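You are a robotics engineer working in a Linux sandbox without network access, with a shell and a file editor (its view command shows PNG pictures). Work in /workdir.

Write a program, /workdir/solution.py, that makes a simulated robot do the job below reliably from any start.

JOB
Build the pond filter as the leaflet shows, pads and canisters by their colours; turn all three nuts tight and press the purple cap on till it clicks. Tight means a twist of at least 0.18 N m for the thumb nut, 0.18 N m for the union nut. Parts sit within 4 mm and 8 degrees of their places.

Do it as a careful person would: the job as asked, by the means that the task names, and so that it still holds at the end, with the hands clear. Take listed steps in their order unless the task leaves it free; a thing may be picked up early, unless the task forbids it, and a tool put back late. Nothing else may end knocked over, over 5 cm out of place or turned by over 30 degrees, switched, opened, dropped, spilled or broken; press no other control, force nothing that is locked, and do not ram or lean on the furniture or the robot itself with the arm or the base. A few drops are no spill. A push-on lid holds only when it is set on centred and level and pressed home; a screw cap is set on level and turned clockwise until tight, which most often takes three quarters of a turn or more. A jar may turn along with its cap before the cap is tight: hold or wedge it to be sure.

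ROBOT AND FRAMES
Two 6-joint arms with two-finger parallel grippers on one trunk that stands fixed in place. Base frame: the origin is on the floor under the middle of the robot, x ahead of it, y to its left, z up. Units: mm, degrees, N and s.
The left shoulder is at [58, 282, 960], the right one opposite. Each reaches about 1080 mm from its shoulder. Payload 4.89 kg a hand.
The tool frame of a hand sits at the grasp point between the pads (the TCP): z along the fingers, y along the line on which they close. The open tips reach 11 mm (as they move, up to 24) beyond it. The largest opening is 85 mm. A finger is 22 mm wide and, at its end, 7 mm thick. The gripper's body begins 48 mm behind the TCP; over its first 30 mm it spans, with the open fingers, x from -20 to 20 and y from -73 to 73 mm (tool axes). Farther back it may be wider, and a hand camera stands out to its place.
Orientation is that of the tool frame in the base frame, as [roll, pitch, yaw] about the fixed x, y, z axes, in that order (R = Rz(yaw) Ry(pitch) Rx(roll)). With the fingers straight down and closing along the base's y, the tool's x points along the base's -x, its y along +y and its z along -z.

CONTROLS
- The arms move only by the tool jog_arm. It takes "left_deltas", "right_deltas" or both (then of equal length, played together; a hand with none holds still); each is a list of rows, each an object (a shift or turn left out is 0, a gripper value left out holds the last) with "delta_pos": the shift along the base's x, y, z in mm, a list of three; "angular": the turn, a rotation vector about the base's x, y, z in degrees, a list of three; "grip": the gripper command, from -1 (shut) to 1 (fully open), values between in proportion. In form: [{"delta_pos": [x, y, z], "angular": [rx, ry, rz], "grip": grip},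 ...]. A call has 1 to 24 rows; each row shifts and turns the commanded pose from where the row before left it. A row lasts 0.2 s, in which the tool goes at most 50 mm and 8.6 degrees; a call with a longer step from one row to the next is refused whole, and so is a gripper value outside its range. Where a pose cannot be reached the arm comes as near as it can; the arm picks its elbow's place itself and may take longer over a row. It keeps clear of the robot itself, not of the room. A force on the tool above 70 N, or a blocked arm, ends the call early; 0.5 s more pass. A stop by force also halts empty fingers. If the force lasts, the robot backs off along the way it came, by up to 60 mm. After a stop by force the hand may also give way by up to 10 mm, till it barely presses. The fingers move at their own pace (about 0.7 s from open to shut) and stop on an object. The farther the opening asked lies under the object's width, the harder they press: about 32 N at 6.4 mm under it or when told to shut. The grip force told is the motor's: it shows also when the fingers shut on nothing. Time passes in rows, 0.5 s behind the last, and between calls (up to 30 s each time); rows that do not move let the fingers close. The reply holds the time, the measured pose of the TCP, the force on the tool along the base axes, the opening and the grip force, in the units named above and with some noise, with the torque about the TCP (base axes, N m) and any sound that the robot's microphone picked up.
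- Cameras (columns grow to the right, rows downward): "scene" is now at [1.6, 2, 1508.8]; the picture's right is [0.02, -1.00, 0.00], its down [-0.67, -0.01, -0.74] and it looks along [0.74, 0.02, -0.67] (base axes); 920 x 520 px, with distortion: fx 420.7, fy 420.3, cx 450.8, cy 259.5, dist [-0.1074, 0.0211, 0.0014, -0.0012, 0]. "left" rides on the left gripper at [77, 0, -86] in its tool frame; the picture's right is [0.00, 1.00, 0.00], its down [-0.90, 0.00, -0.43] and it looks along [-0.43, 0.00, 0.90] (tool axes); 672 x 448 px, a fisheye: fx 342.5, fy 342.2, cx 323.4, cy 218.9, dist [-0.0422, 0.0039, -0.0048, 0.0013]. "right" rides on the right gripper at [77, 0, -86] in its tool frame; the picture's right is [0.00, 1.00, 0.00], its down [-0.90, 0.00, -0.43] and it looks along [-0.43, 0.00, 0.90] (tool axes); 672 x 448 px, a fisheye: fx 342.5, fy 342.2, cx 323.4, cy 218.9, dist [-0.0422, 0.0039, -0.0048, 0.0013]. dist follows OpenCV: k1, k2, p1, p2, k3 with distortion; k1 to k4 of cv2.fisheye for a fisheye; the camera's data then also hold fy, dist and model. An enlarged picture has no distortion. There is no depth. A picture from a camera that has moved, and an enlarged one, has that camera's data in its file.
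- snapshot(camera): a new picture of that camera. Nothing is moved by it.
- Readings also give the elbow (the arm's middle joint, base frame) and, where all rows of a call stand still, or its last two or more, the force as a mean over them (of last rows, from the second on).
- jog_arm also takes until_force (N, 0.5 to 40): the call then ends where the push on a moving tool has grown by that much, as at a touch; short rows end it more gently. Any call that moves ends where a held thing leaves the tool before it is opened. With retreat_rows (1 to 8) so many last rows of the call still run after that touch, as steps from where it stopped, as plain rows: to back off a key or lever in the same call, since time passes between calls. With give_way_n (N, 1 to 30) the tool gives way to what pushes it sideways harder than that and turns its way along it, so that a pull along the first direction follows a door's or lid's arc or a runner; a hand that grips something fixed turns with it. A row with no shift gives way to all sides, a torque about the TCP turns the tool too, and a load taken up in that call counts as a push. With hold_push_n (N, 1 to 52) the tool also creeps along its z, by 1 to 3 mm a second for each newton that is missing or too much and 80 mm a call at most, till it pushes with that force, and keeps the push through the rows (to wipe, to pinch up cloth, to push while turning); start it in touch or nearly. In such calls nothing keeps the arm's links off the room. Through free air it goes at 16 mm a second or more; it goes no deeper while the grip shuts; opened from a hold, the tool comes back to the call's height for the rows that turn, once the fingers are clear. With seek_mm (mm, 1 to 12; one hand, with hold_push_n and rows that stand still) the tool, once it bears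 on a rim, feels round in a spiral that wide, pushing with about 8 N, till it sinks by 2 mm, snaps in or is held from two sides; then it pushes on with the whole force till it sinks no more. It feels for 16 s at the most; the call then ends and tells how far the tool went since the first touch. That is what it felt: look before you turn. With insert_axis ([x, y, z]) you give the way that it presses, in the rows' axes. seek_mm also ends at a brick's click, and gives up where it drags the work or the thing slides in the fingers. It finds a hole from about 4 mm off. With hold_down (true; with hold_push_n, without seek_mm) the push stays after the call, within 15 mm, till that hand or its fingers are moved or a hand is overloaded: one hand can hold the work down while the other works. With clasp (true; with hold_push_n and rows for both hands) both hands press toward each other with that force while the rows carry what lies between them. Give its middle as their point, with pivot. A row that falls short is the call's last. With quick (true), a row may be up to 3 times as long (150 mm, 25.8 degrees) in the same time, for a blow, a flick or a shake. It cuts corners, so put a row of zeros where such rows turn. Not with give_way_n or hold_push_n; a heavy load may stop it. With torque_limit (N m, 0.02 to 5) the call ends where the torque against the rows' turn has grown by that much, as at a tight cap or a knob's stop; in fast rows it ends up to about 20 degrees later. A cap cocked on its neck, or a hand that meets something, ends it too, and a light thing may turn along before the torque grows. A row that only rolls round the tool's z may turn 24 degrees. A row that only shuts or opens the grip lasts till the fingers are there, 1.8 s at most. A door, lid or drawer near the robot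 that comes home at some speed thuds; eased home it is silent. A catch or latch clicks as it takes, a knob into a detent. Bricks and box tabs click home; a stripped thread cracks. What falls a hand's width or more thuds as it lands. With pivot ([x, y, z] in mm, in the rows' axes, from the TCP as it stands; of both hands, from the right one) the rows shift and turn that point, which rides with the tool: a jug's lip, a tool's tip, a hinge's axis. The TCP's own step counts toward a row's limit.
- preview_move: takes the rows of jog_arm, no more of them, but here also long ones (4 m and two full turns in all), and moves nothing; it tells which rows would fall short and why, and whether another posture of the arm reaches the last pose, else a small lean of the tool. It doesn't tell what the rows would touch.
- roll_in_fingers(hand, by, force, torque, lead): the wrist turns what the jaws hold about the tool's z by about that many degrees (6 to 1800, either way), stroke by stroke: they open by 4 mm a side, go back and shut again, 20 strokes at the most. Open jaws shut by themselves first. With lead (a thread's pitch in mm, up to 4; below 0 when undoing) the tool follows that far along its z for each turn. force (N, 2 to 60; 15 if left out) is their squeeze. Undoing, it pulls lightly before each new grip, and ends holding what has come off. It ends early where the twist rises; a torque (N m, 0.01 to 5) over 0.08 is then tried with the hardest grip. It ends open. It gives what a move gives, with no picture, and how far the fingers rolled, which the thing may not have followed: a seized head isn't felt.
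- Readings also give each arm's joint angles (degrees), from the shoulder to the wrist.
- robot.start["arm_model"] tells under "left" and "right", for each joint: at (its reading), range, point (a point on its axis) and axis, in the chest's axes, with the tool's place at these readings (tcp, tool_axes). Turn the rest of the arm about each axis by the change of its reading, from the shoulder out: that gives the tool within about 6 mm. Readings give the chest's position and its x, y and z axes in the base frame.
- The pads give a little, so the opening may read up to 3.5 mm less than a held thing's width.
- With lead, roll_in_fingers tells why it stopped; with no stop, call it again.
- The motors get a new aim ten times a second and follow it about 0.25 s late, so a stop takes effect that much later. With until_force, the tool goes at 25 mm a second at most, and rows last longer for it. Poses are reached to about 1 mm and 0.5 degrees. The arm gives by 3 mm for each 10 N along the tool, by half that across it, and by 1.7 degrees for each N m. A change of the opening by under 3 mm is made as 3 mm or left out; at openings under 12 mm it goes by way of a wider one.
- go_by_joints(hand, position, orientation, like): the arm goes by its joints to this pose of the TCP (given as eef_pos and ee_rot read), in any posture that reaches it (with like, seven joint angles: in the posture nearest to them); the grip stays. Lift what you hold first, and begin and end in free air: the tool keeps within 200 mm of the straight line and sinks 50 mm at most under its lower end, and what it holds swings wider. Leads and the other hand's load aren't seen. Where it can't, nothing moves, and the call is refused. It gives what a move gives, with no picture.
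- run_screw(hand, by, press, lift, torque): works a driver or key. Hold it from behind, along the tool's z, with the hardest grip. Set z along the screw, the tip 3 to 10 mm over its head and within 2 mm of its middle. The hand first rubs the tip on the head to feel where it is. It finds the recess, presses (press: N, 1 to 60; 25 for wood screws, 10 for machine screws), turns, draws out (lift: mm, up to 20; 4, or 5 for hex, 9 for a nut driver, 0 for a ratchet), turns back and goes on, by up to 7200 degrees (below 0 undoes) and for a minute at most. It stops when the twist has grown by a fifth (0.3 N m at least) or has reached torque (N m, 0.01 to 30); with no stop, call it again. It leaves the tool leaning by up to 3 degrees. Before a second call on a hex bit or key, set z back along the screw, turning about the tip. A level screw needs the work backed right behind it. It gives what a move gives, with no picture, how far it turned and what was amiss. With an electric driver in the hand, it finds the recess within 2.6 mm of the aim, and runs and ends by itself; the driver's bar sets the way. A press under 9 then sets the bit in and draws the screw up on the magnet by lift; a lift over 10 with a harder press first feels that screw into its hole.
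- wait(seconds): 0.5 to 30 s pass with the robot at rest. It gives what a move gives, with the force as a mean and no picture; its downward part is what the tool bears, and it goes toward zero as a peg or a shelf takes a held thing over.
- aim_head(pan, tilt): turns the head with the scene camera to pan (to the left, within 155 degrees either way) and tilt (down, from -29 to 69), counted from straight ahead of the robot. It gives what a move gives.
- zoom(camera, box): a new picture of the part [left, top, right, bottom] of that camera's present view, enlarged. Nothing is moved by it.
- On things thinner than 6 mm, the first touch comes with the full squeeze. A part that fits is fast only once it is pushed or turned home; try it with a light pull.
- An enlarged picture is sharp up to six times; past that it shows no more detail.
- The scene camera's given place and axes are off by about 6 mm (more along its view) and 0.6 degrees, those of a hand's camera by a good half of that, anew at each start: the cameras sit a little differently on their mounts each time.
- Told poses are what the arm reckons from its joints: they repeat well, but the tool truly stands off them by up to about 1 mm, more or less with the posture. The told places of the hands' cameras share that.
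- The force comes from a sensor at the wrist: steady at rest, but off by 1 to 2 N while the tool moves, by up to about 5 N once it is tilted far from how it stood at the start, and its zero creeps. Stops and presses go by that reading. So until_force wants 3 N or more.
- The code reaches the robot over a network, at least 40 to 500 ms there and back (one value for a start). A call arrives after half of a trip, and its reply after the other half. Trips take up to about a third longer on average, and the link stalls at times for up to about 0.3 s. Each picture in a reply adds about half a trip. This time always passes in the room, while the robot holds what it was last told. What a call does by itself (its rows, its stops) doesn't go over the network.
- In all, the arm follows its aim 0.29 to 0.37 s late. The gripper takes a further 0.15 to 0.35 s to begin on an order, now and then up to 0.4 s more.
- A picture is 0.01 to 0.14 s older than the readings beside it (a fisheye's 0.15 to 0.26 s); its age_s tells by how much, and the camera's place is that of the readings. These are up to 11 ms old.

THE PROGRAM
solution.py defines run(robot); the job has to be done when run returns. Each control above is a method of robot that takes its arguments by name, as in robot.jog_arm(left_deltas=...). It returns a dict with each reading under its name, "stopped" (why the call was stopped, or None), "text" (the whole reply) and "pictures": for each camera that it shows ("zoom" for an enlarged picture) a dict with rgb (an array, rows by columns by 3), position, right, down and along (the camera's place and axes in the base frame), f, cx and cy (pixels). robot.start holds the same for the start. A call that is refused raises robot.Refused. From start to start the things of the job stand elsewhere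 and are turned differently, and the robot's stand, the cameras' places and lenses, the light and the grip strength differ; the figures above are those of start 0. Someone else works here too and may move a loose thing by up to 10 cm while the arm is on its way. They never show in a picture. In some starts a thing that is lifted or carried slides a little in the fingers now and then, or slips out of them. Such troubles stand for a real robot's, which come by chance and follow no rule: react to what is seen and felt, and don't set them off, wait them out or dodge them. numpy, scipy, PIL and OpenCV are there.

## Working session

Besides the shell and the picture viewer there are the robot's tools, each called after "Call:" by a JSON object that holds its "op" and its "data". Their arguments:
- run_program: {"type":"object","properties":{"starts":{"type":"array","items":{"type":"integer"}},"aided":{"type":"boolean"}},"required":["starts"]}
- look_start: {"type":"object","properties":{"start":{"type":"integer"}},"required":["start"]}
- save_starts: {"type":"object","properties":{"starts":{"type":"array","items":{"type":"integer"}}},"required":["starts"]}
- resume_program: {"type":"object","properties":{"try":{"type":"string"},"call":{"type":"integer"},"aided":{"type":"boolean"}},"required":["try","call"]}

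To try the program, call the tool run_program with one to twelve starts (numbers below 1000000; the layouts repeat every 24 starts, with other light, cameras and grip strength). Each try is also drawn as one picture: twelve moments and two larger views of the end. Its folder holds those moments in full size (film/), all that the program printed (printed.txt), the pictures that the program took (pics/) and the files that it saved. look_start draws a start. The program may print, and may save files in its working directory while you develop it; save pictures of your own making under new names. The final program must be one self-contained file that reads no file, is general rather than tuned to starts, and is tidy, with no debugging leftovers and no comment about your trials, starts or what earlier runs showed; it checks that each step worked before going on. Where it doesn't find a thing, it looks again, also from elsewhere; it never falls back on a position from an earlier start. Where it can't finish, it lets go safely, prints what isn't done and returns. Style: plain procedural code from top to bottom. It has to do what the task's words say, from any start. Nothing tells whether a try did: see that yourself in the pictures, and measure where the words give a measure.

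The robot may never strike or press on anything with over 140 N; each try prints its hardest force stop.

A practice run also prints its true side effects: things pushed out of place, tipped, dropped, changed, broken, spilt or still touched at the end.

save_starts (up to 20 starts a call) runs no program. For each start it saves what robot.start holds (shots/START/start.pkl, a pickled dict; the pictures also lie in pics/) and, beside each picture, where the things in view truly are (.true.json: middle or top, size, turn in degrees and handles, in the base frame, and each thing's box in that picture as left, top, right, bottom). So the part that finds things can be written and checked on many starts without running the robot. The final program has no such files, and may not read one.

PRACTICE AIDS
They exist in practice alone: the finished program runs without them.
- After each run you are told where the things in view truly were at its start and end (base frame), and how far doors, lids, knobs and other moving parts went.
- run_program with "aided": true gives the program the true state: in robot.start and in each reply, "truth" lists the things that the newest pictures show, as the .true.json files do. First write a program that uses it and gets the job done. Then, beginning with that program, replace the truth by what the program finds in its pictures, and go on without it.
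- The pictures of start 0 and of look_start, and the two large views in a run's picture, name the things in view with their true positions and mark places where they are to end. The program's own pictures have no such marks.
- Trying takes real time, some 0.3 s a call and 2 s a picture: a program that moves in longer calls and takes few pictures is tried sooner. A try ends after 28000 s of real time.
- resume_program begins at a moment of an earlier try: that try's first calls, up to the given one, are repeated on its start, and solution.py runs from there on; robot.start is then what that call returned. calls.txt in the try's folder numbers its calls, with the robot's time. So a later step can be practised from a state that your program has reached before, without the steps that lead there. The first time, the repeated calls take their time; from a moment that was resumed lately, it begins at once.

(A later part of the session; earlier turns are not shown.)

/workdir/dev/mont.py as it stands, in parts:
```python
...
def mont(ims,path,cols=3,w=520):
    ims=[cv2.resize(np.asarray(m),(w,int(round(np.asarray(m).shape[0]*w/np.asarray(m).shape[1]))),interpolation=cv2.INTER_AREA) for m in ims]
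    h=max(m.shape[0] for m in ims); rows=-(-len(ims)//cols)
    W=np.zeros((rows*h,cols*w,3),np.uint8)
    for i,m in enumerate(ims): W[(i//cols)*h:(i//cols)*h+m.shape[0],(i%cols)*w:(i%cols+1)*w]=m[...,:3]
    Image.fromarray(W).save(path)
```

```bash
cd /workdir && ls && cat src/p1_shapes.py
```

```text
dev
pics
runs
shots
solution.py
src
start0
t1.py
t2.py
t3.py
t4.py
t5.py
t6.py
t7.py
"""Builds the pond filter in the order of its leaflet.

Every part is described by a few simple solids. The head camera finds the parts by colour and
silhouette; a hand camera then measures each one by its edges, before it is taken, while it is
held and after it is seated. Lengths are in mm, angles in degrees and poses are 4 x 4 matrices
in the base frame. The dict `job` carries the robot and all that is known so far.
"""
import cv2
import numpy as np
from numpy.linalg import inv, norm
from scipy.spatial.transform import Rotation


# ---------------------------------------------------------------- poses

def frame(shift=(0, 0, 0), turn=(0, 0, 0)):
    pose = np.eye(4)
    pose[:3, :3] = cv2.Rodrigues(np.radians(np.asarray(turn, float)))[0]
    pose[:3, 3] = shift
    return pose


def nudge(six):
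    return frame(six[:3], six[3:6])


def raised(pose, height):
    return frame([0, 0, height]) @ pose


def placed(pose, points):
    return np.asarray(points, float) @ pose[:3, :3].T + pose[:3, 3]


def turn_between(start, end):
    return Rotation.from_matrix(end[:3, :3] @ start[:3, :3].T).as_rotvec(degrees=True)


def unit(vector):
    return vector / (norm(vector, axis=-1, keepdims=True) + 1e-12)


def angle(one, other):
    return np.degrees(np.arccos(np.clip(np.dot(one, other), -1, 1)))


def heading(pose):
    return np.degrees(np.arctan2(-pose[0, 1], pose[1, 1]))


# ---------------------------------------------------------------- solids

def block(xs, ys, zs, colour=None, edges=True):
    """A cuboid between the given limits; with no thickness it is a printed rectangle."""
    low, high = np.sort(np.array([xs, ys, zs], float)).T
    corners = np.array([[x, y, z] for x in sorted(xs) for y in sorted(ys) for z in sorted(zs)], float)
    flat = sum(bit for bit, size in zip((4, 2, 1), high - low) if size == 0)
    lines = [(corners[i], corners[i | bit]) for bit in (1, 2, 4) for i in range(8)
             if edges and not (i | bit) & flat and not i & bit]
    return dict(colour=colour, corners=corners, lines=lines, round=None, volume=np.prod(high - low),
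                normals=np.vstack([np.eye(3), -np.eye(3)]), offsets=np.r_[high, -low])


def drum(radii, zs, colour=None, at=(0, 0), edges=True):
    """An upright cylinder or cone; with no height it is the rim of a hole."""
    (r0, r1), (z0, z1) = np.broadcast_to(radii, 2), zs
    steps = np.arange(24) * np.pi / 12
    spokes = np.c_[np.cos(steps), np.sin(steps), np.zeros(24)]
    corners = np.vstack([spokes * r0 + [*at, z0], spokes * r1 + [*at, z1]])
    sides = unit(spokes + [0, 0, (r0 - r1) / max(z1 - z0, 1e-6)])
    return dict(colour=colour, corners=corners, lines=[], round=(r0, r1, z0, z1, at) if edges else None,
                volume=np.pi * r0 * r1 * (z1 - z0), normals=np.vstack([sides, [0, 0, 1], [0, 0, -1]]),
                offsets=np.r_[(sides * corners[:24]).sum(1) - .009 * max(r0, r1), z1, -z0])


def shifted(solid, pose):
    """A block moved to another pose within its shape."""
    normals = solid['normals'] @ pose[:3, :3].T
    return dict(solid, corners=placed(pose, solid['corners']), normals=normals,
                lines=[tuple(placed(pose, line)) for line in solid['lines']],
                offsets=solid['offsets'] + normals @ pose[:3, 3])


def corners_of(shape):
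    return np.vstack([solid['corners'] for solid in shape])


def middle_of(shape):
    return np.average([solid['corners'].mean(0) for solid in shape], 0, [solid['volume'] for solid in shape])


def outline(shape, eye, step):
    """Points along the edges and silhouette lines of a shape seen from eye, and their directions."""
    points, directions = [], []
    for solid in shape:
        lines = list(solid['lines'])
        if solid['round']:
            r0, r1, z0, z1, at = solid['round']
            for radius, z in {(r0, z0), (r1, z1)}:
                steps = np.linspace(0, 2 * np.pi, max(10, int(2 * np.pi * radius / step)), endpoint=False)
                points.append(np.c_[np.cos(steps), np.sin(steps), 0 * steps] * radius + [*at, z])
                directions.append(np.c_[-np.sin(steps), np.cos(steps), 0 * steps])
            if z1 > z0:
                x, y, z = eye - [*at, z0]
                spread = np.arccos(np.clip((r0 + (r1 - r0) * z / (z1 - z0)) / np.hypot(x, y), -1, 1))
                for side in (np.arctan2(y, x) - spread, np.arctan2(y, x) + spread):
                    spoke = np.array([np.cos(side), np.sin(side), 0])
                    lines.append((spoke * r0 + [*at, z0], spoke * r1 + [*at, z1]))
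        for start, end in lines:
            count = max(1, int(norm(end - start) / step))
            points.append(start + np.outer((np.arange(count) + .5) / count, end - start))
            directions.append(np.tile(unit(end - start), (count, 1)))
    return np.vstack(points), np.vstack(directions)


def hidden(points, eye, shape):
    """Which points the shape hides from eye, all in the shape's own frame."""
    covered = np.zeros(len(points), bool)
    for solid in shape:
        if solid['volume']:
            here = points @ solid['normals'].T - solid['offsets'] + .1
            there = solid['normals'] @ eye - solid['offsets'] + .1
            crossing = here / (here - there + 1e-12)
            enter = np.where(here > there, crossing, 0).max(1, initial=0)
            leave = np.where(here <= there, crossing, 1).min(1, initial=1)
            covered |= enter < leave
    return covered


# ---------------------------------------------------------------- the kit
# A shape's origin is the middle of its foot. In the box and lid, y runs from the UV end to the IN end.

def pad_shape(colour):
    return [block((-56.5, 56.5), (-9, 9), (0, 5.7), colour, edges=False),
            block((-58.4, 58.4), (-12, 12), (5.7, 57.2), colour),
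            block((-53, 53), (-12, 12), (57.2, 60.4), colour),
            block((-15.8, 15.8), (-4.9, 4.9), (60.4, 82), colour)]


def canister_shape(colour):
    return [drum((17, 19), (0, 3), colour), drum(19, (3, 56), colour), drum((19, 17), (56, 58), colour),
            drum(8, (58, 80.5), colour), drum((8, 6.5), (80.5, 82), colour)]


def box_shape():
    shape = [block((-64, 64), (-124, 124), (0, 6), 'slate', edges=False),
             dict(block((-64, 64), (-124, 124), (0, 65.4)), volume=0),
             block((-60, 60), (-120, 120), (65.4, 65.4)),
             block((-64, -64), (-100, 40), (17, 51.4)), block((-64, -64), (40, 100), (17, 51.4))]
    for side in (1, -1):
        shape += [block((60 * side, 64 * side), (-124, 124), (0, 65.4), 'slate', edges=False),
                  block((-64, 64), (120 * side, 124 * side), (0, 65.4), 'slate', edges=False),
                  block((-15.8, 15.8), (124 * side, 156.7 * side), (57, 65.4), 'slate'),
                  drum(2.8, (65.4, 82), 'white', (0, 141 * side)),
                  drum(3, (6, 23.5), 'white', (30 * side, 65)), drum(3, (6, 23.5), 'white', (30 * side, 101))]
    return shape


def lid_shape():
    shape = [block((-64, 64), (-124, 124), (0, 32.6), 'slate'),
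             block((-8, 8), (-35, 35), (32.6, 58), 'black', edges=False),
             drum(12.3, (32.6, 45.1), 'slate', (0, 83)), drum(8.9, (45.1, 45.1), at=(0, 83)),
             drum(16, (32.6, 42.1), 'slate', (0, -92)), drum(12.6, (42.1, 42.1), at=(0, -92)),
             block((-54, -34), (65, 101), (32.6, 32.6), 'white'),
             block((-54, -34), (-110, -74), (32.6, 32.6), 'white')]
    for side in (1, -1):
        shape += [block((-15.8, 15.8), (124 * side, 156.7 * side), (0, 4.8), 'slate'),
                  drum(3.7, (4.8, 4.8), at=(0, 141 * side))]
    return shape


SHAPES = {
    'box': box_shape(),
    'lid': lid_shape(),
    'leaflet': [shifted(block((0, 3), (-210, 210), (0, 297), 'white'), frame(turn=[0, 30, 0]))],
    'plate rack': [block((-68, 68), (-40, 40), (0, 14), 'wood')],
    'tube rack': [block((-22, 22), (-95, 95), (0, 40), 'wood')],
    'plate': [block((-56.3, 56.3), (-1, 1), (0, 4.5), 'white', edges=False),
              block((-59, 59), (-1.5, 1.5), (4.5, 60.1), 'white'),
              block((-15.8, 15.8), (-4.8, 4.8), (60.1, 82), 'white')],
    'blue pad': pad_shape('blue'),
    'green pad': pad_shape('green'),
    'red pad': pad_shape('red'),
    'brush': [drum(15.5, (0, 3), 'black'), drum(13, (3, 55), 'black', edges=False), drum(7, (56, 82), 'yellow')],
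    'black canister': canister_shape('black'),
    'white canister': canister_shape('white'),
    'thumb nut': [drum((12, 7.8), (0, 17), 'black'), drum(7.8, (17, 31), 'black'),
                  drum(13.7, (31, 45.5), 'black'), drum((13.7, 11.8), (45.5, 47), 'black'), drum(4.9, (0, 0))],
    'hose tail': [drum((6.8, 8), (0, 1.5), 'white'), drum(8, (1.5, 11), 'white'), drum(12.2, (11, 14), 'white'),
                  drum(8, (14, 43), 'white'), drum((8, 6.8), (43, 51), 'white'), drum(4.9, (51, 51))],
    'union nut': [drum(17.7, (0, 17), 'blue'), drum((17.7, 16.7), (17, 18.7), 'blue'), drum(8.8, (18.7, 18.7)),
                  drum(16, (0, 0))],
    'sleeve': [drum((8, 11.5), (0, 5.5), 'white'), drum(11.5, (5.5, 92), 'white'),
               drum(15.4, (92, 104), 'black'), drum(8.9, (104, 104))],
    'lamp': [drum((3.9, 6.5), (0, 4.3), 'white'), drum(6.5, (4.3, 85), 'white'), drum(10.9, (85, 101), 'white')],
    'cap': [drum(19.8, (0, 43), 'purple'), drum((19.8, 17.5), (43, 45), 'purple'), drum(18.3, (0, 0))],
}
```

```bash
cd /workdir && cat src/p2_arms.py src/p3_pictures.py dev/e5.py
```

```text
# ---------------------------------------------------------------- the arms

SIDES = {'left': 1, 'right': -1}
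SHOULDER = np.array([60, 420, 960.])
WRIST_BACK, WRIST_LINK, WRIST_ASIDE = 242, 100, 134
UPPER_ARM, FOREARM = 425, 392
FULL_STRETCH, FULL_ROLL = 812, 168
OPEN = 85
UP = np.array([0, 0, 1.])


def tip_reach(opening):
    """How far the fingertips stand beyond the TCP."""
    return np.sqrt(57.15 ** 2 - (opening / 2 - 5.6) ** 2) - 33


def arm_axes(hand, wrist, pointing):
    """The directions along and across the arm's plane, and that of the link ahead of the forearm."""
    x, y, _ = wrist - SHOULDER * [1, SIDES[hand], 1]
    swing = np.arctan2(y, x) + SIDES[hand] * np.arcsin(min(1, WRIST_ASIDE / np.hypot(x, y)))
    cos, sin = np.cos(swing), np.sin(swing)
    link = np.array([-pointing[2] * cos, -pointing[2] * sin, pointing[0] * cos + pointing[1] * sin])
    return np.array([cos, sin, 0]), np.array([-sin, cos, 0]), link / np.sqrt(link @ link)


def posture(hand, tool):
    """How far the arm is stretched and how far its last joint is rolled at a pose of the tool."""
    wrist = tool[:3, 3] - WRIST_BACK * tool[:3, 2]
    along, _, link = arm_axes(hand, wrist, tool[:3, 2])
    reach = wrist - WRIST_LINK * link - SHOULDER * [1, SIDES[hand], 1]
    return np.hypot(reach @ along, reach[2]), np.degrees(np.arctan2(link @ tool[:3, 1], -link @ tool[:3, 0]))


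def reachable(hand, tool, spare=0):
    stretch, roll = posture(hand, tool)
    return stretch <= FULL_STRETCH - spare and abs(roll) <= FULL_ROLL - spare


def tool_at(hand, point, pointing, roll):
    """The tool's pose at a point, drawn back toward the shoulder if that is out of reach."""
    tool, pointing = frame(point), unit(np.asarray(pointing, float))
    for _ in range(6):
        along, _, link = arm_axes(hand, tool[:3, 3] - WRIST_BACK * pointing, pointing)
        tool[:3, :3] = np.c_[-link, np.cross(link, pointing), pointing] @ frame(turn=[0, 0, roll])[:3, :3]
        excess = posture(hand, tool)[0] - FULL_STRETCH
        if excess < .05:
            break
        tool[:3, 3] -= along * excess
    return tool


def call(job, control, **arguments):
    reply = getattr(job['robot'], control)(**arguments)
    if 'left_eef_pos' in reply:
        job['reading'] = reply
    return reply


def told_tool(job, hand):
    tool = frame(job['reading'][hand + '_eef_pos'])
    tool[:3, :3] = Rotation.from_euler('xyz', job['reading'][hand + '_ee_rot'], degrees=True).as_matrix()
    return tool


def tool_now(job, hand):
    return job['arm error'][hand] @ told_tool(job, hand)


def opening_now(job, hand):
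    return job['reading'][hand + '_width']


def follow(job, hand, path, opening=None, pace=45, rest=0, **options):
    """Jogs the tool through the poses of path. True if it got to the end unhindered."""
    rows, last = [], job['aim'][hand]
    for goal in path:
        shift, turn = goal[:3, 3] - last[:3, 3], turn_between(last, goal)
        count = int(max(norm(shift) / pace, norm(turn) / 8.4)) + 1
        rows += [{'delta_pos': (shift / count).tolist(), 'angular': (turn / count).tolist()}] * count
        last = goal
    rows += [{}] * rest
    if opening is not None:
        rows[0] = dict(rows[0], grip=float(np.clip(2 * opening / OPEN - 1, -1, 1)))
    job['aim'][hand] = last
    for first in range(0, len(rows), 24):
        reply = call(job, 'jog_arm', **{hand + '_deltas': rows[first:first + 24]}, **options)
        if reply['stopped'] or 'out of reach' in reply['text']:
            job['aim'][hand] = tool_now(job, hand)
            return False
    return True


def set_fingers(job, hand, opening):
    follow(job, hand, [], opening, rest=1)
    return opening_now(job, hand)


# ---------------------------------------------------------------- pictures

CAMERA_MOUNT = frame([76.8, 0, -85.9], [0, -25.47, 0]) @ frame(turn=[0, 0, 90])


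def camera_pose(picture):
    pose = frame(picture['position'])
    pose[:3, :3] = Rotation.from_matrix(np.c_[picture['right'], picture['down'], picture['along']]).as_matrix()
    return pose


def lens_pixels(lens, seen):
    """Where points given in a camera's frame lie in its plain, distorted picture."""
    off_axis = np.maximum(np.hypot(seen[:, 0], seen[:, 1]), 1e-6)
    if lens['model'] == 'fisheye':
        radius = np.minimum(np.arctan2(off_axis, seen[:, 2]), .8)
    else:
        radius = off_axis / np.maximum(seen[:, 2], 1)
    radius = radius * (1 + lens['dist'][0] * radius ** 2 + lens['dist'][1] * radius ** 4)
    return seen[:, :2] * (radius / off_axis)[:, None] * lens['f'] + [lens['cx'], lens['cy']]


def pixels(view, seen):
    """Where points given in a camera's frame lie in one of its enlarged pictures."""
    return seen[..., :2] / np.maximum(seen[..., 2:], 1) * view['f'] + view['centre']


def gripper_shape(opening):
    """The gripper with its camera, in the tool's frame."""
    tip, gap = tip_reach(opening), opening / 2
    shape = [block((-20, 20), (-43, 43), (-98, -48)), drum(39, (-190, -98)),
             block((-56, -32), (-18, 18), (-123, -83))]
    for side in (1, -1):
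        shape += [block((-11, 11), (side * gap, side * (gap + 7)), (tip - 38, tip - 2)),
                  block((-9, 9), (side * gap, side * (gap + 7)), (tip - 2, tip)),
                  block((-8, 8), (side * (gap + 7), side * (gap + 13.5)), (tip - 42, tip - 6)),
                  block((-14, 14), (side * gap, side * (gap + 16)), (tip - 50, tip - 37)),
                  block((-15, 15), (side * gap, side * (gap + 34)), (tip - 62, tip - 43)),
                  block((-19, 19), (side * gap / 2, side * (gap / 2 + 56)), (-55, tip - 60)),
                  block((-20, 20), (side * 43, side * 73), (-95, -55))]
    return shape


def look(job, camera, points):
    """An enlarged picture that takes in the given points, with the camera's calibrated pose."""
    lens = job['lens'][camera]
    view = dict(camera=camera, blinds=[], pose=job['mount'][camera])
    if camera in SIDES:
        tool = tool_now(job, camera)
        view.update(told=told_tool(job, camera), pose=tool @ job['mount'][camera],
                    blinds=[(gripper_shape(opening_now(job, camera) + grow), tool @ frame([1, 0, 1]))
                            for grow in (-1, 3)])
    spots = lens_pixels(lens, placed(inv(view['pose']), points))
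    size = np.array(lens['rgb'].shape[1::-1])
    low = np.clip(np.floor(spots.min(0)), 0, size - 24)
    high = np.clip(np.ceil(spots.max(0)), low + 24, size)
    picture = call(job, 'zoom', camera=camera, box=[int(edge) for edge in (*low, *high)])['pictures']['zoom']
    return dict(view, rgb=picture['rgb'], f=picture['f'], centre=np.array([picture['cx'], picture['cy']]))


def around(points, margin):
    return np.vstack([points + margin * axis for axis in np.vstack([np.eye(3), -np.eye(3)])])

import pickle
def run(robot):
    st=robot.start
    job=dict(robot=robot,reading=st,lens=st['pictures'],mount=dict(left=CAMERA_MOUNT,right=CAMERA_MOUNT,scene=camera_pose(st['pictures']['scene'])))
    job['arm error']={h:np.eye(4) for h in SIDES}; job['aim']={h:told_tool(job,h) for h in SIDES}
    park=lambda h:follow(job,h,[tool_at(h,[500,620*SIDES[h],1100],-UP,0)],rest=1)
    for h in SIDES: park(h)
    t=[t for t in st['truth'] if t['name']=='filter lid'][0]; x,y,_=t['centre']; V=[]
    V.append(look(job,'scene',block((560,1150),(-500,500),(740,850))['corners']))
    for s in (1,-1): V.append(look(job,'scene',block((600,1100),(y,y+s*600),(740,840))['corners']))
    V.append(look(job,'scene',block((x-90,x+260),(y-170,y+170),(740,820))['corners']))
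    for h in SIDES:
        for dx,z,pt,roll in ((60,910,[0,0,-1],-100),(160,890,[.3,-.1*SIDES[h],-1],-20),(20,880,[0,0,-1],30),(100,910,[.1,0,-1],110)):
            T=tool_at(h,[x+dx,y,z],pt,roll)
            print(follow(job,h,[T],rest=4),posture(h,T),job['reading'][h+'_joint angles'],np.round(tool_now(job,h)[:3,3]-T[:3,3],1))
            V.append(look(job,h,placed(T@CAMERA_MOUNT,[[-80,-60,100],[80,55,100]])))
        follow(job,h,[tool_at(h,[x,y+200*SIDES[h],1000],-UP,40)]); park(h)
    pickle.dump(dict(V=V,truth=st['truth']),open('pics.pkl','wb'))
```

```bash
cd /workdir && cat dev/vis0.py && cat dev/mont.py && ls dev runs runs/007_start0 shots/0
```

```text
import numpy as np, cv2
from scipy.spatial.transform import Rotation as Rot
def rv(v): return Rot.from_rotvec(np.asarray(v,float),degrees=True).as_matrix()
def unrv(R): return Rot.from_matrix(R[:3,:3]).as_rotvec(degrees=True)
def frame(p=(0,0,0),a=(0,0,0)):
    T=np.eye(4); T[:3,:3]=rv(a); T[:3,3]=p; return T
inv=np.linalg.inv
def carry(T,P): return np.asarray(P,float)@T[:3,:3].T+T[:3,3]
def block(x0,x1,y0,y1,z0,z1):
    lo=np.minimum([x0,y0,z0],[x1,y1,z1]).astype(float); hi=np.maximum([x0,y0,z0],[x1,y1,z1]).astype(float)
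    V=np.array([[x,y,z] for x in(lo[0],hi[0]) for y in(lo[1],hi[1]) for z in(lo[2],hi[2])])
    flat=[b for b,k in((4,0),(2,1),(1,2)) if lo[k]==hi[k]]
    lines=[(V[i],V[i|b]) for b in(1,2,4) if b not in flat for i in range(8) if not i&b and not any(i&f for f in flat)]
    return dict(lines=lines,corners=V,normals=np.vstack([np.eye(3),-np.eye(3)]),offsets=np.r_[hi,-lo])
def drum(r0,r1,z0,z1,x=0,y=0):
    a=np.arange(24)*np.pi/12; U=np.c_[np.cos(a),np.sin(a),0*a]
    V=np.vstack([U*r0+[x,y,z0],U*r1+[x,y,z1]])
    N=U+[0,0,(r0-r1)/max(z1-z0,1e-6)]; N/=np.linalg.norm(N,axis=1)[:,None]
    return dict(round=(r0,r1,z0,z1,x,y),corners=V,normals=np.vstack([N,[0,0,1],[0,0,-1]]),offsets=np.r_[(N*V[:24]).sum(1)-.009*max(r0,r1),z1,-z0])
def outline(model,eye,step):
    P=[];D=[];I=[]
    for k,s in enumerate(model):
        lines=s.get('lines',[])
        if 'round' in s:
            r0,r1,z0,z1,x,y=s['round']
            for r,z in ([(r0,z0),(r1,z1)] if z1>z0 else [(r0,z0)]):
                n=max(10,int(6.2832*r/step+.37)); a=np.arange(n)*2*np.pi/n
                P.append(np.c_[x+r*np.cos(a),y+r*np.sin(a),z+0*a]); D.append(np.c_[-np.sin(a),np.cos(a),0*a]); I+= [k]*n
            if z1>z0:
                e=eye-[x,y,0]; c=np.clip((r0+(r1-r0)*(e[2]-z0)/(z1-z0))/np.hypot(*e[:2]),-1,1)
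                for a in np.arctan2(e[1],e[0])+np.arccos(c)*np.array([1,-1]):
                    u=np.array([np.cos(a),np.sin(a),0]); lines=lines+[(u*r0+[x,y,z0],u*r1+[x,y,z1])]
        for a,b in lines:
            L=np.linalg.norm(b-a); n=max(1,int(L/step+.37))
            P.append(a+np.outer((np.arange(n)+.5)/n,b-a)); D.append(np.tile((b-a)/L,(n,1))); I+=[k]*n
    return np.vstack(P),np.vstack(D),np.array(I)
def hidden(P,eye,model):
    out=np.zeros(len(P),bool)
    for s in model:
        a=P@s['normals'].T-s['offsets']+.1; b=s['normals']@eye-s['offsets']+.1
        t=a/(a-b+1e-12)
        enter=np.where(a>b,t,0).max(1).clip(0); leave=np.where(a<=b,t,1).min(1).clip(None,1)
        out|=enter<leave
    return out
def pixels(v,Q): return Q[...,:2]/np.maximum(Q[...,2:],1)*v['f']+[v['cx'],v['cy']]
def view(p):
    T=np.eye(4); T[:3,:3]=Rot.from_matrix(np.array([p['right'],p['down'],p['along']]).T).as_matrix(); T[:3,3]=p['position']
    v=dict(p); v['told']=T; v['soft']=cv2.GaussianBlur(p['rgb'].astype(np.float32),(0,0),1.0); return v
def edges(v,uv,n,w,sw=None):
    s=np.arange(-w-2,w+2.01,.5); t=np.c_[-n[:,1],n[:,0]]
    prof=0
    for k in(-2,0,2):
        M=(uv[:,None]+k*t[:,None]+s[None,:,None]*n[:,None]).astype(np.float32)
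        prof=prof+cv2.remap(v['soft'],M[...,0],M[...,1],cv2.INTER_CUBIC,borderMode=cv2.BORDER_REPLICATE)/3
    g=np.linalg.norm(prof[:,2:]-prof[:,:-2],axis=2)/(prof.mean((1,2))+40)[:,None]; s=s[2:-2]
    c=g[:,1:-1]; peak=(c>=g[:,:-2])&(c>g[:,2:])&(c>.02)
    sc=peak*np.sqrt(c)*np.exp(-.5*(s/(sw or w*.7))**2)
    j=sc.argmax(1); i=np.arange(len(j)); a,b,c=g[i,j],g[i,j+1],g[i,j+2]
    return s[j]+.25*(a-c)/np.minimum(a-2*b+c,-1e-9),np.where(sc[i,j]>0,b,0)
def tipz(w): return 24-57.15+np.sqrt(57.15**2-(w/2-5.6)**2)
def gripper(w):
    t=tipz(w); G=[block(-22,22,-75,75,-78,-46)]
    for s in(1,-1): G+=[block(-13,13,s*(w/2-2),s*(w/2+9),t-39,t+2),block(-16,16,s*(w/2-8),s*(w/2+26),-50,t-36),block(-22,22,s*5,s*(w/2+40),-50,t-48)]
    return G
MOUNT=frame([76.75,0,-85.9]); MOUNT[:3,:3]=np.array([[0,1,0],[-.90278,0,-.4301],[-.4301,0,.90278]]).T
def gfit(terms,par,sig,ws,step=3,verbose=True,draw=None):
    """terms: (view, fn(par)->model, fn(par)->camera-from-object)."""
    names=list(sig); p0=dict(par); par=dict(par)
    class Spy(dict):
        def __getitem__(s,k): s.used.add(k); return dict.__getitem__(s,k)
    for w in ws:
        H=np.diag([1/sig[k]**2 for k in names]); g=H@np.array([p0[k]-par[k] for k in names]); info=[]
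        for v,mf,tf in terms:
            sm=Spy(par); sm.used=set(); m=mf(sm); st=Spy(par); st.used=set(); T=tf(st); eye=inv(T)[:3,3]
            P,D,I=outline(m,eye,step); Q=carry(T,P); uv=pixels(v,Q); hh,ww=v['rgb'].shape[:2]
            ok=(Q[:,2]>20)&(uv>6).all(1)&(uv<[ww-7,hh-7]).all(1); ok[ok]=~hidden(P[ok],eye,m)
            for om,oT in v.get('occ',[]): ok[ok]=~hidden(carry(inv(oT),Q[ok]),inv(oT)[:3,3],om)
            if ok.sum()<5: info.append(None); continue
            uv=uv[ok]; t=pixels(v,carry(T,P[ok]+.1*D[ok]))-uv; t/=np.linalg.norm(t,axis=1)[:,None]+1e-12; n=np.c_[t[:,1],-t[:,0]]
            mm=Q[ok,2]/v['f']; wp=max(2,int(round(w/np.median(mm))))
            d,b=edges(v,uv,n,wp)
            W=np.minimum(b/.08,1)/(1+(d/max(.3*wp,.5))**2)/(1+(.3/mm)**2)*v.get('weight',1)*.3
            J=np.zeros((len(d),len(names)))
            for i,k in enumerate(names):
                if k in sm.used or k in st.used:
                    q=dict(par); q[k]+=1e-4
                    P2=outline(mf(q),eye,step)[0] if k in sm.used else P
                    if len(P2)==len(P): J[:,i]=((pixels(v,carry(tf(q),P2[ok]))-uv)*n).sum(1)/1e-4
            H+=J.T@(J*W[:,None]); g+=J.T@(W*d); info.append((uv,n,d,b,mm,I[ok]))
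        dx=np.linalg.solve(H,g)
        for k,e in zip(names,dx): par[k]+=e
        if verbose: print(w,' '.join('-' if i is None else '%.2f'%np.median(abs(i[2]*i[4])[i[3]>0]) for i in info))
    return par,dict(zip(names,np.sqrt(np.diag(inv(H))))),info
def overlay(v,infos,k=2):
    im=cv2.resize(v['rgb'],None,fx=k,fy=k,interpolation=cv2.INTER_CUBIC)
    for i in infos:
        if i is None: continue
        for (x,y),d,b in zip(i[0],i[2],i[3]): cv2.circle(im,(int(((x+.5)*k-.5)*16),int(((y+.5)*k-.5)*16)),16,(0,255,0) if b>0 and abs(d)<.8 else (255,255,0) if b>0 else (255,0,0),-1,cv2.LINE_AA,4)
    return im
import numpy as np, cv2
from PIL import Image
def mont(ims,path,cols=3,w=520):
    ims=[cv2.resize(np.asarray(m),(w,int(round(np.asarray(m).shape[0]*w/np.asarray(m).shape[1]))),interpolation=cv2.INTER_AREA) for m in ims]
    h=max(m.shape[0] for m in ims); rows=-(-len(ims)//cols)
    W=np.zeros((rows*h,cols*w,3),np.uint8)
    for i,m in enumerate(ims): W[(i//cols)*h:(i//cols)*h+m.shape[0],(i%cols)*w:(i%cols+1)*w]=m[...,:3]
    Image.fromarray(W).save(path)
dev:
e1.py
e2.py
e3.py
e4.py
e5.py
f1.py
f2.py
f3.py
f4.py
f5.py
lib0.py
lib1.py
mont.py
par1.pkl
par2.pkl
par3.pkl
par4cam.pkl
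par4tcp.pkl
vis0.py

runs:
002_start0
003_start0
004_start0
005_start0
006_start0
007_start0
007_start1
007_start10
007_start15
007_start16
007_start2
007_start3
007_start4
007_start5
007_start6
007_start7
007_start9

runs/007_start0:
calls.txt
film
film.png
pics
pics.pkl
printed.txt
solution.py

shots/0:
pics
start.pkl
```

View /workdir/start0/pics/000_scene.png

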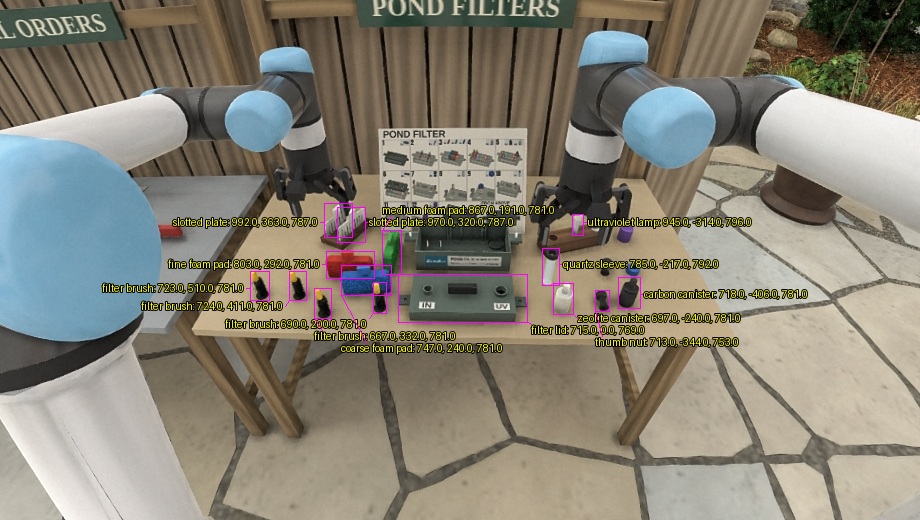

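```bash
cd /workdir && export OPENBLAS_NUM_THREADS=1 && cat > t1.py <<'E'
import pickle,sys
sys.path.insert(0,'dev')
from mont import mont
d=pickle.load(open('runs/007_start3/pics.pkl','rb'))
V=d['V']
mont([v['rgb'] for v in V[:4]],'pics/a.png',2,900)
mont([v['rgb'] for v in V[4:]],'pics/b.png',4,450)
for v in V: print(v['camera'],v['rgb'].shape,v['f'],v['centre'])
E
python t1.py; cat runs/007_start3/calls.txt | cut -c1-100 | tail -5
```

```text
scene (518, 920, 3) 782.3 [441.3 263.5]
scene (518, 920, 3) 1333.9 [935.6 276.4]
scene (518, 920, 3) 1319.5 [ 55.2 272.4]
scene (518, 920, 3) 1905.7 [516.2 271.4]
left (672, 672, 3) 413.1 [334.4 345.4]
left (672, 672, 3) 414.3 [336.8 342.4]
left (672, 672, 3) 416.6 [332.2 344.4]
left (672, 672, 3) 411.9 [332.1 349.2]
right (672, 672, 3) 412.4 [334.4 349. ]
right (672, 672, 3) 418.5 [337.9 345.3]
right (672, 672, 3) 417.7 [332.2 343.4]
right (672, 672, 3) 413.0 [330.  348.1]
22 46.5 s zoom
23 50.4 s jog_arm
24 50.8 s zoom
25 53.5 s jog_arm
26 57.2 s jog_arm
```

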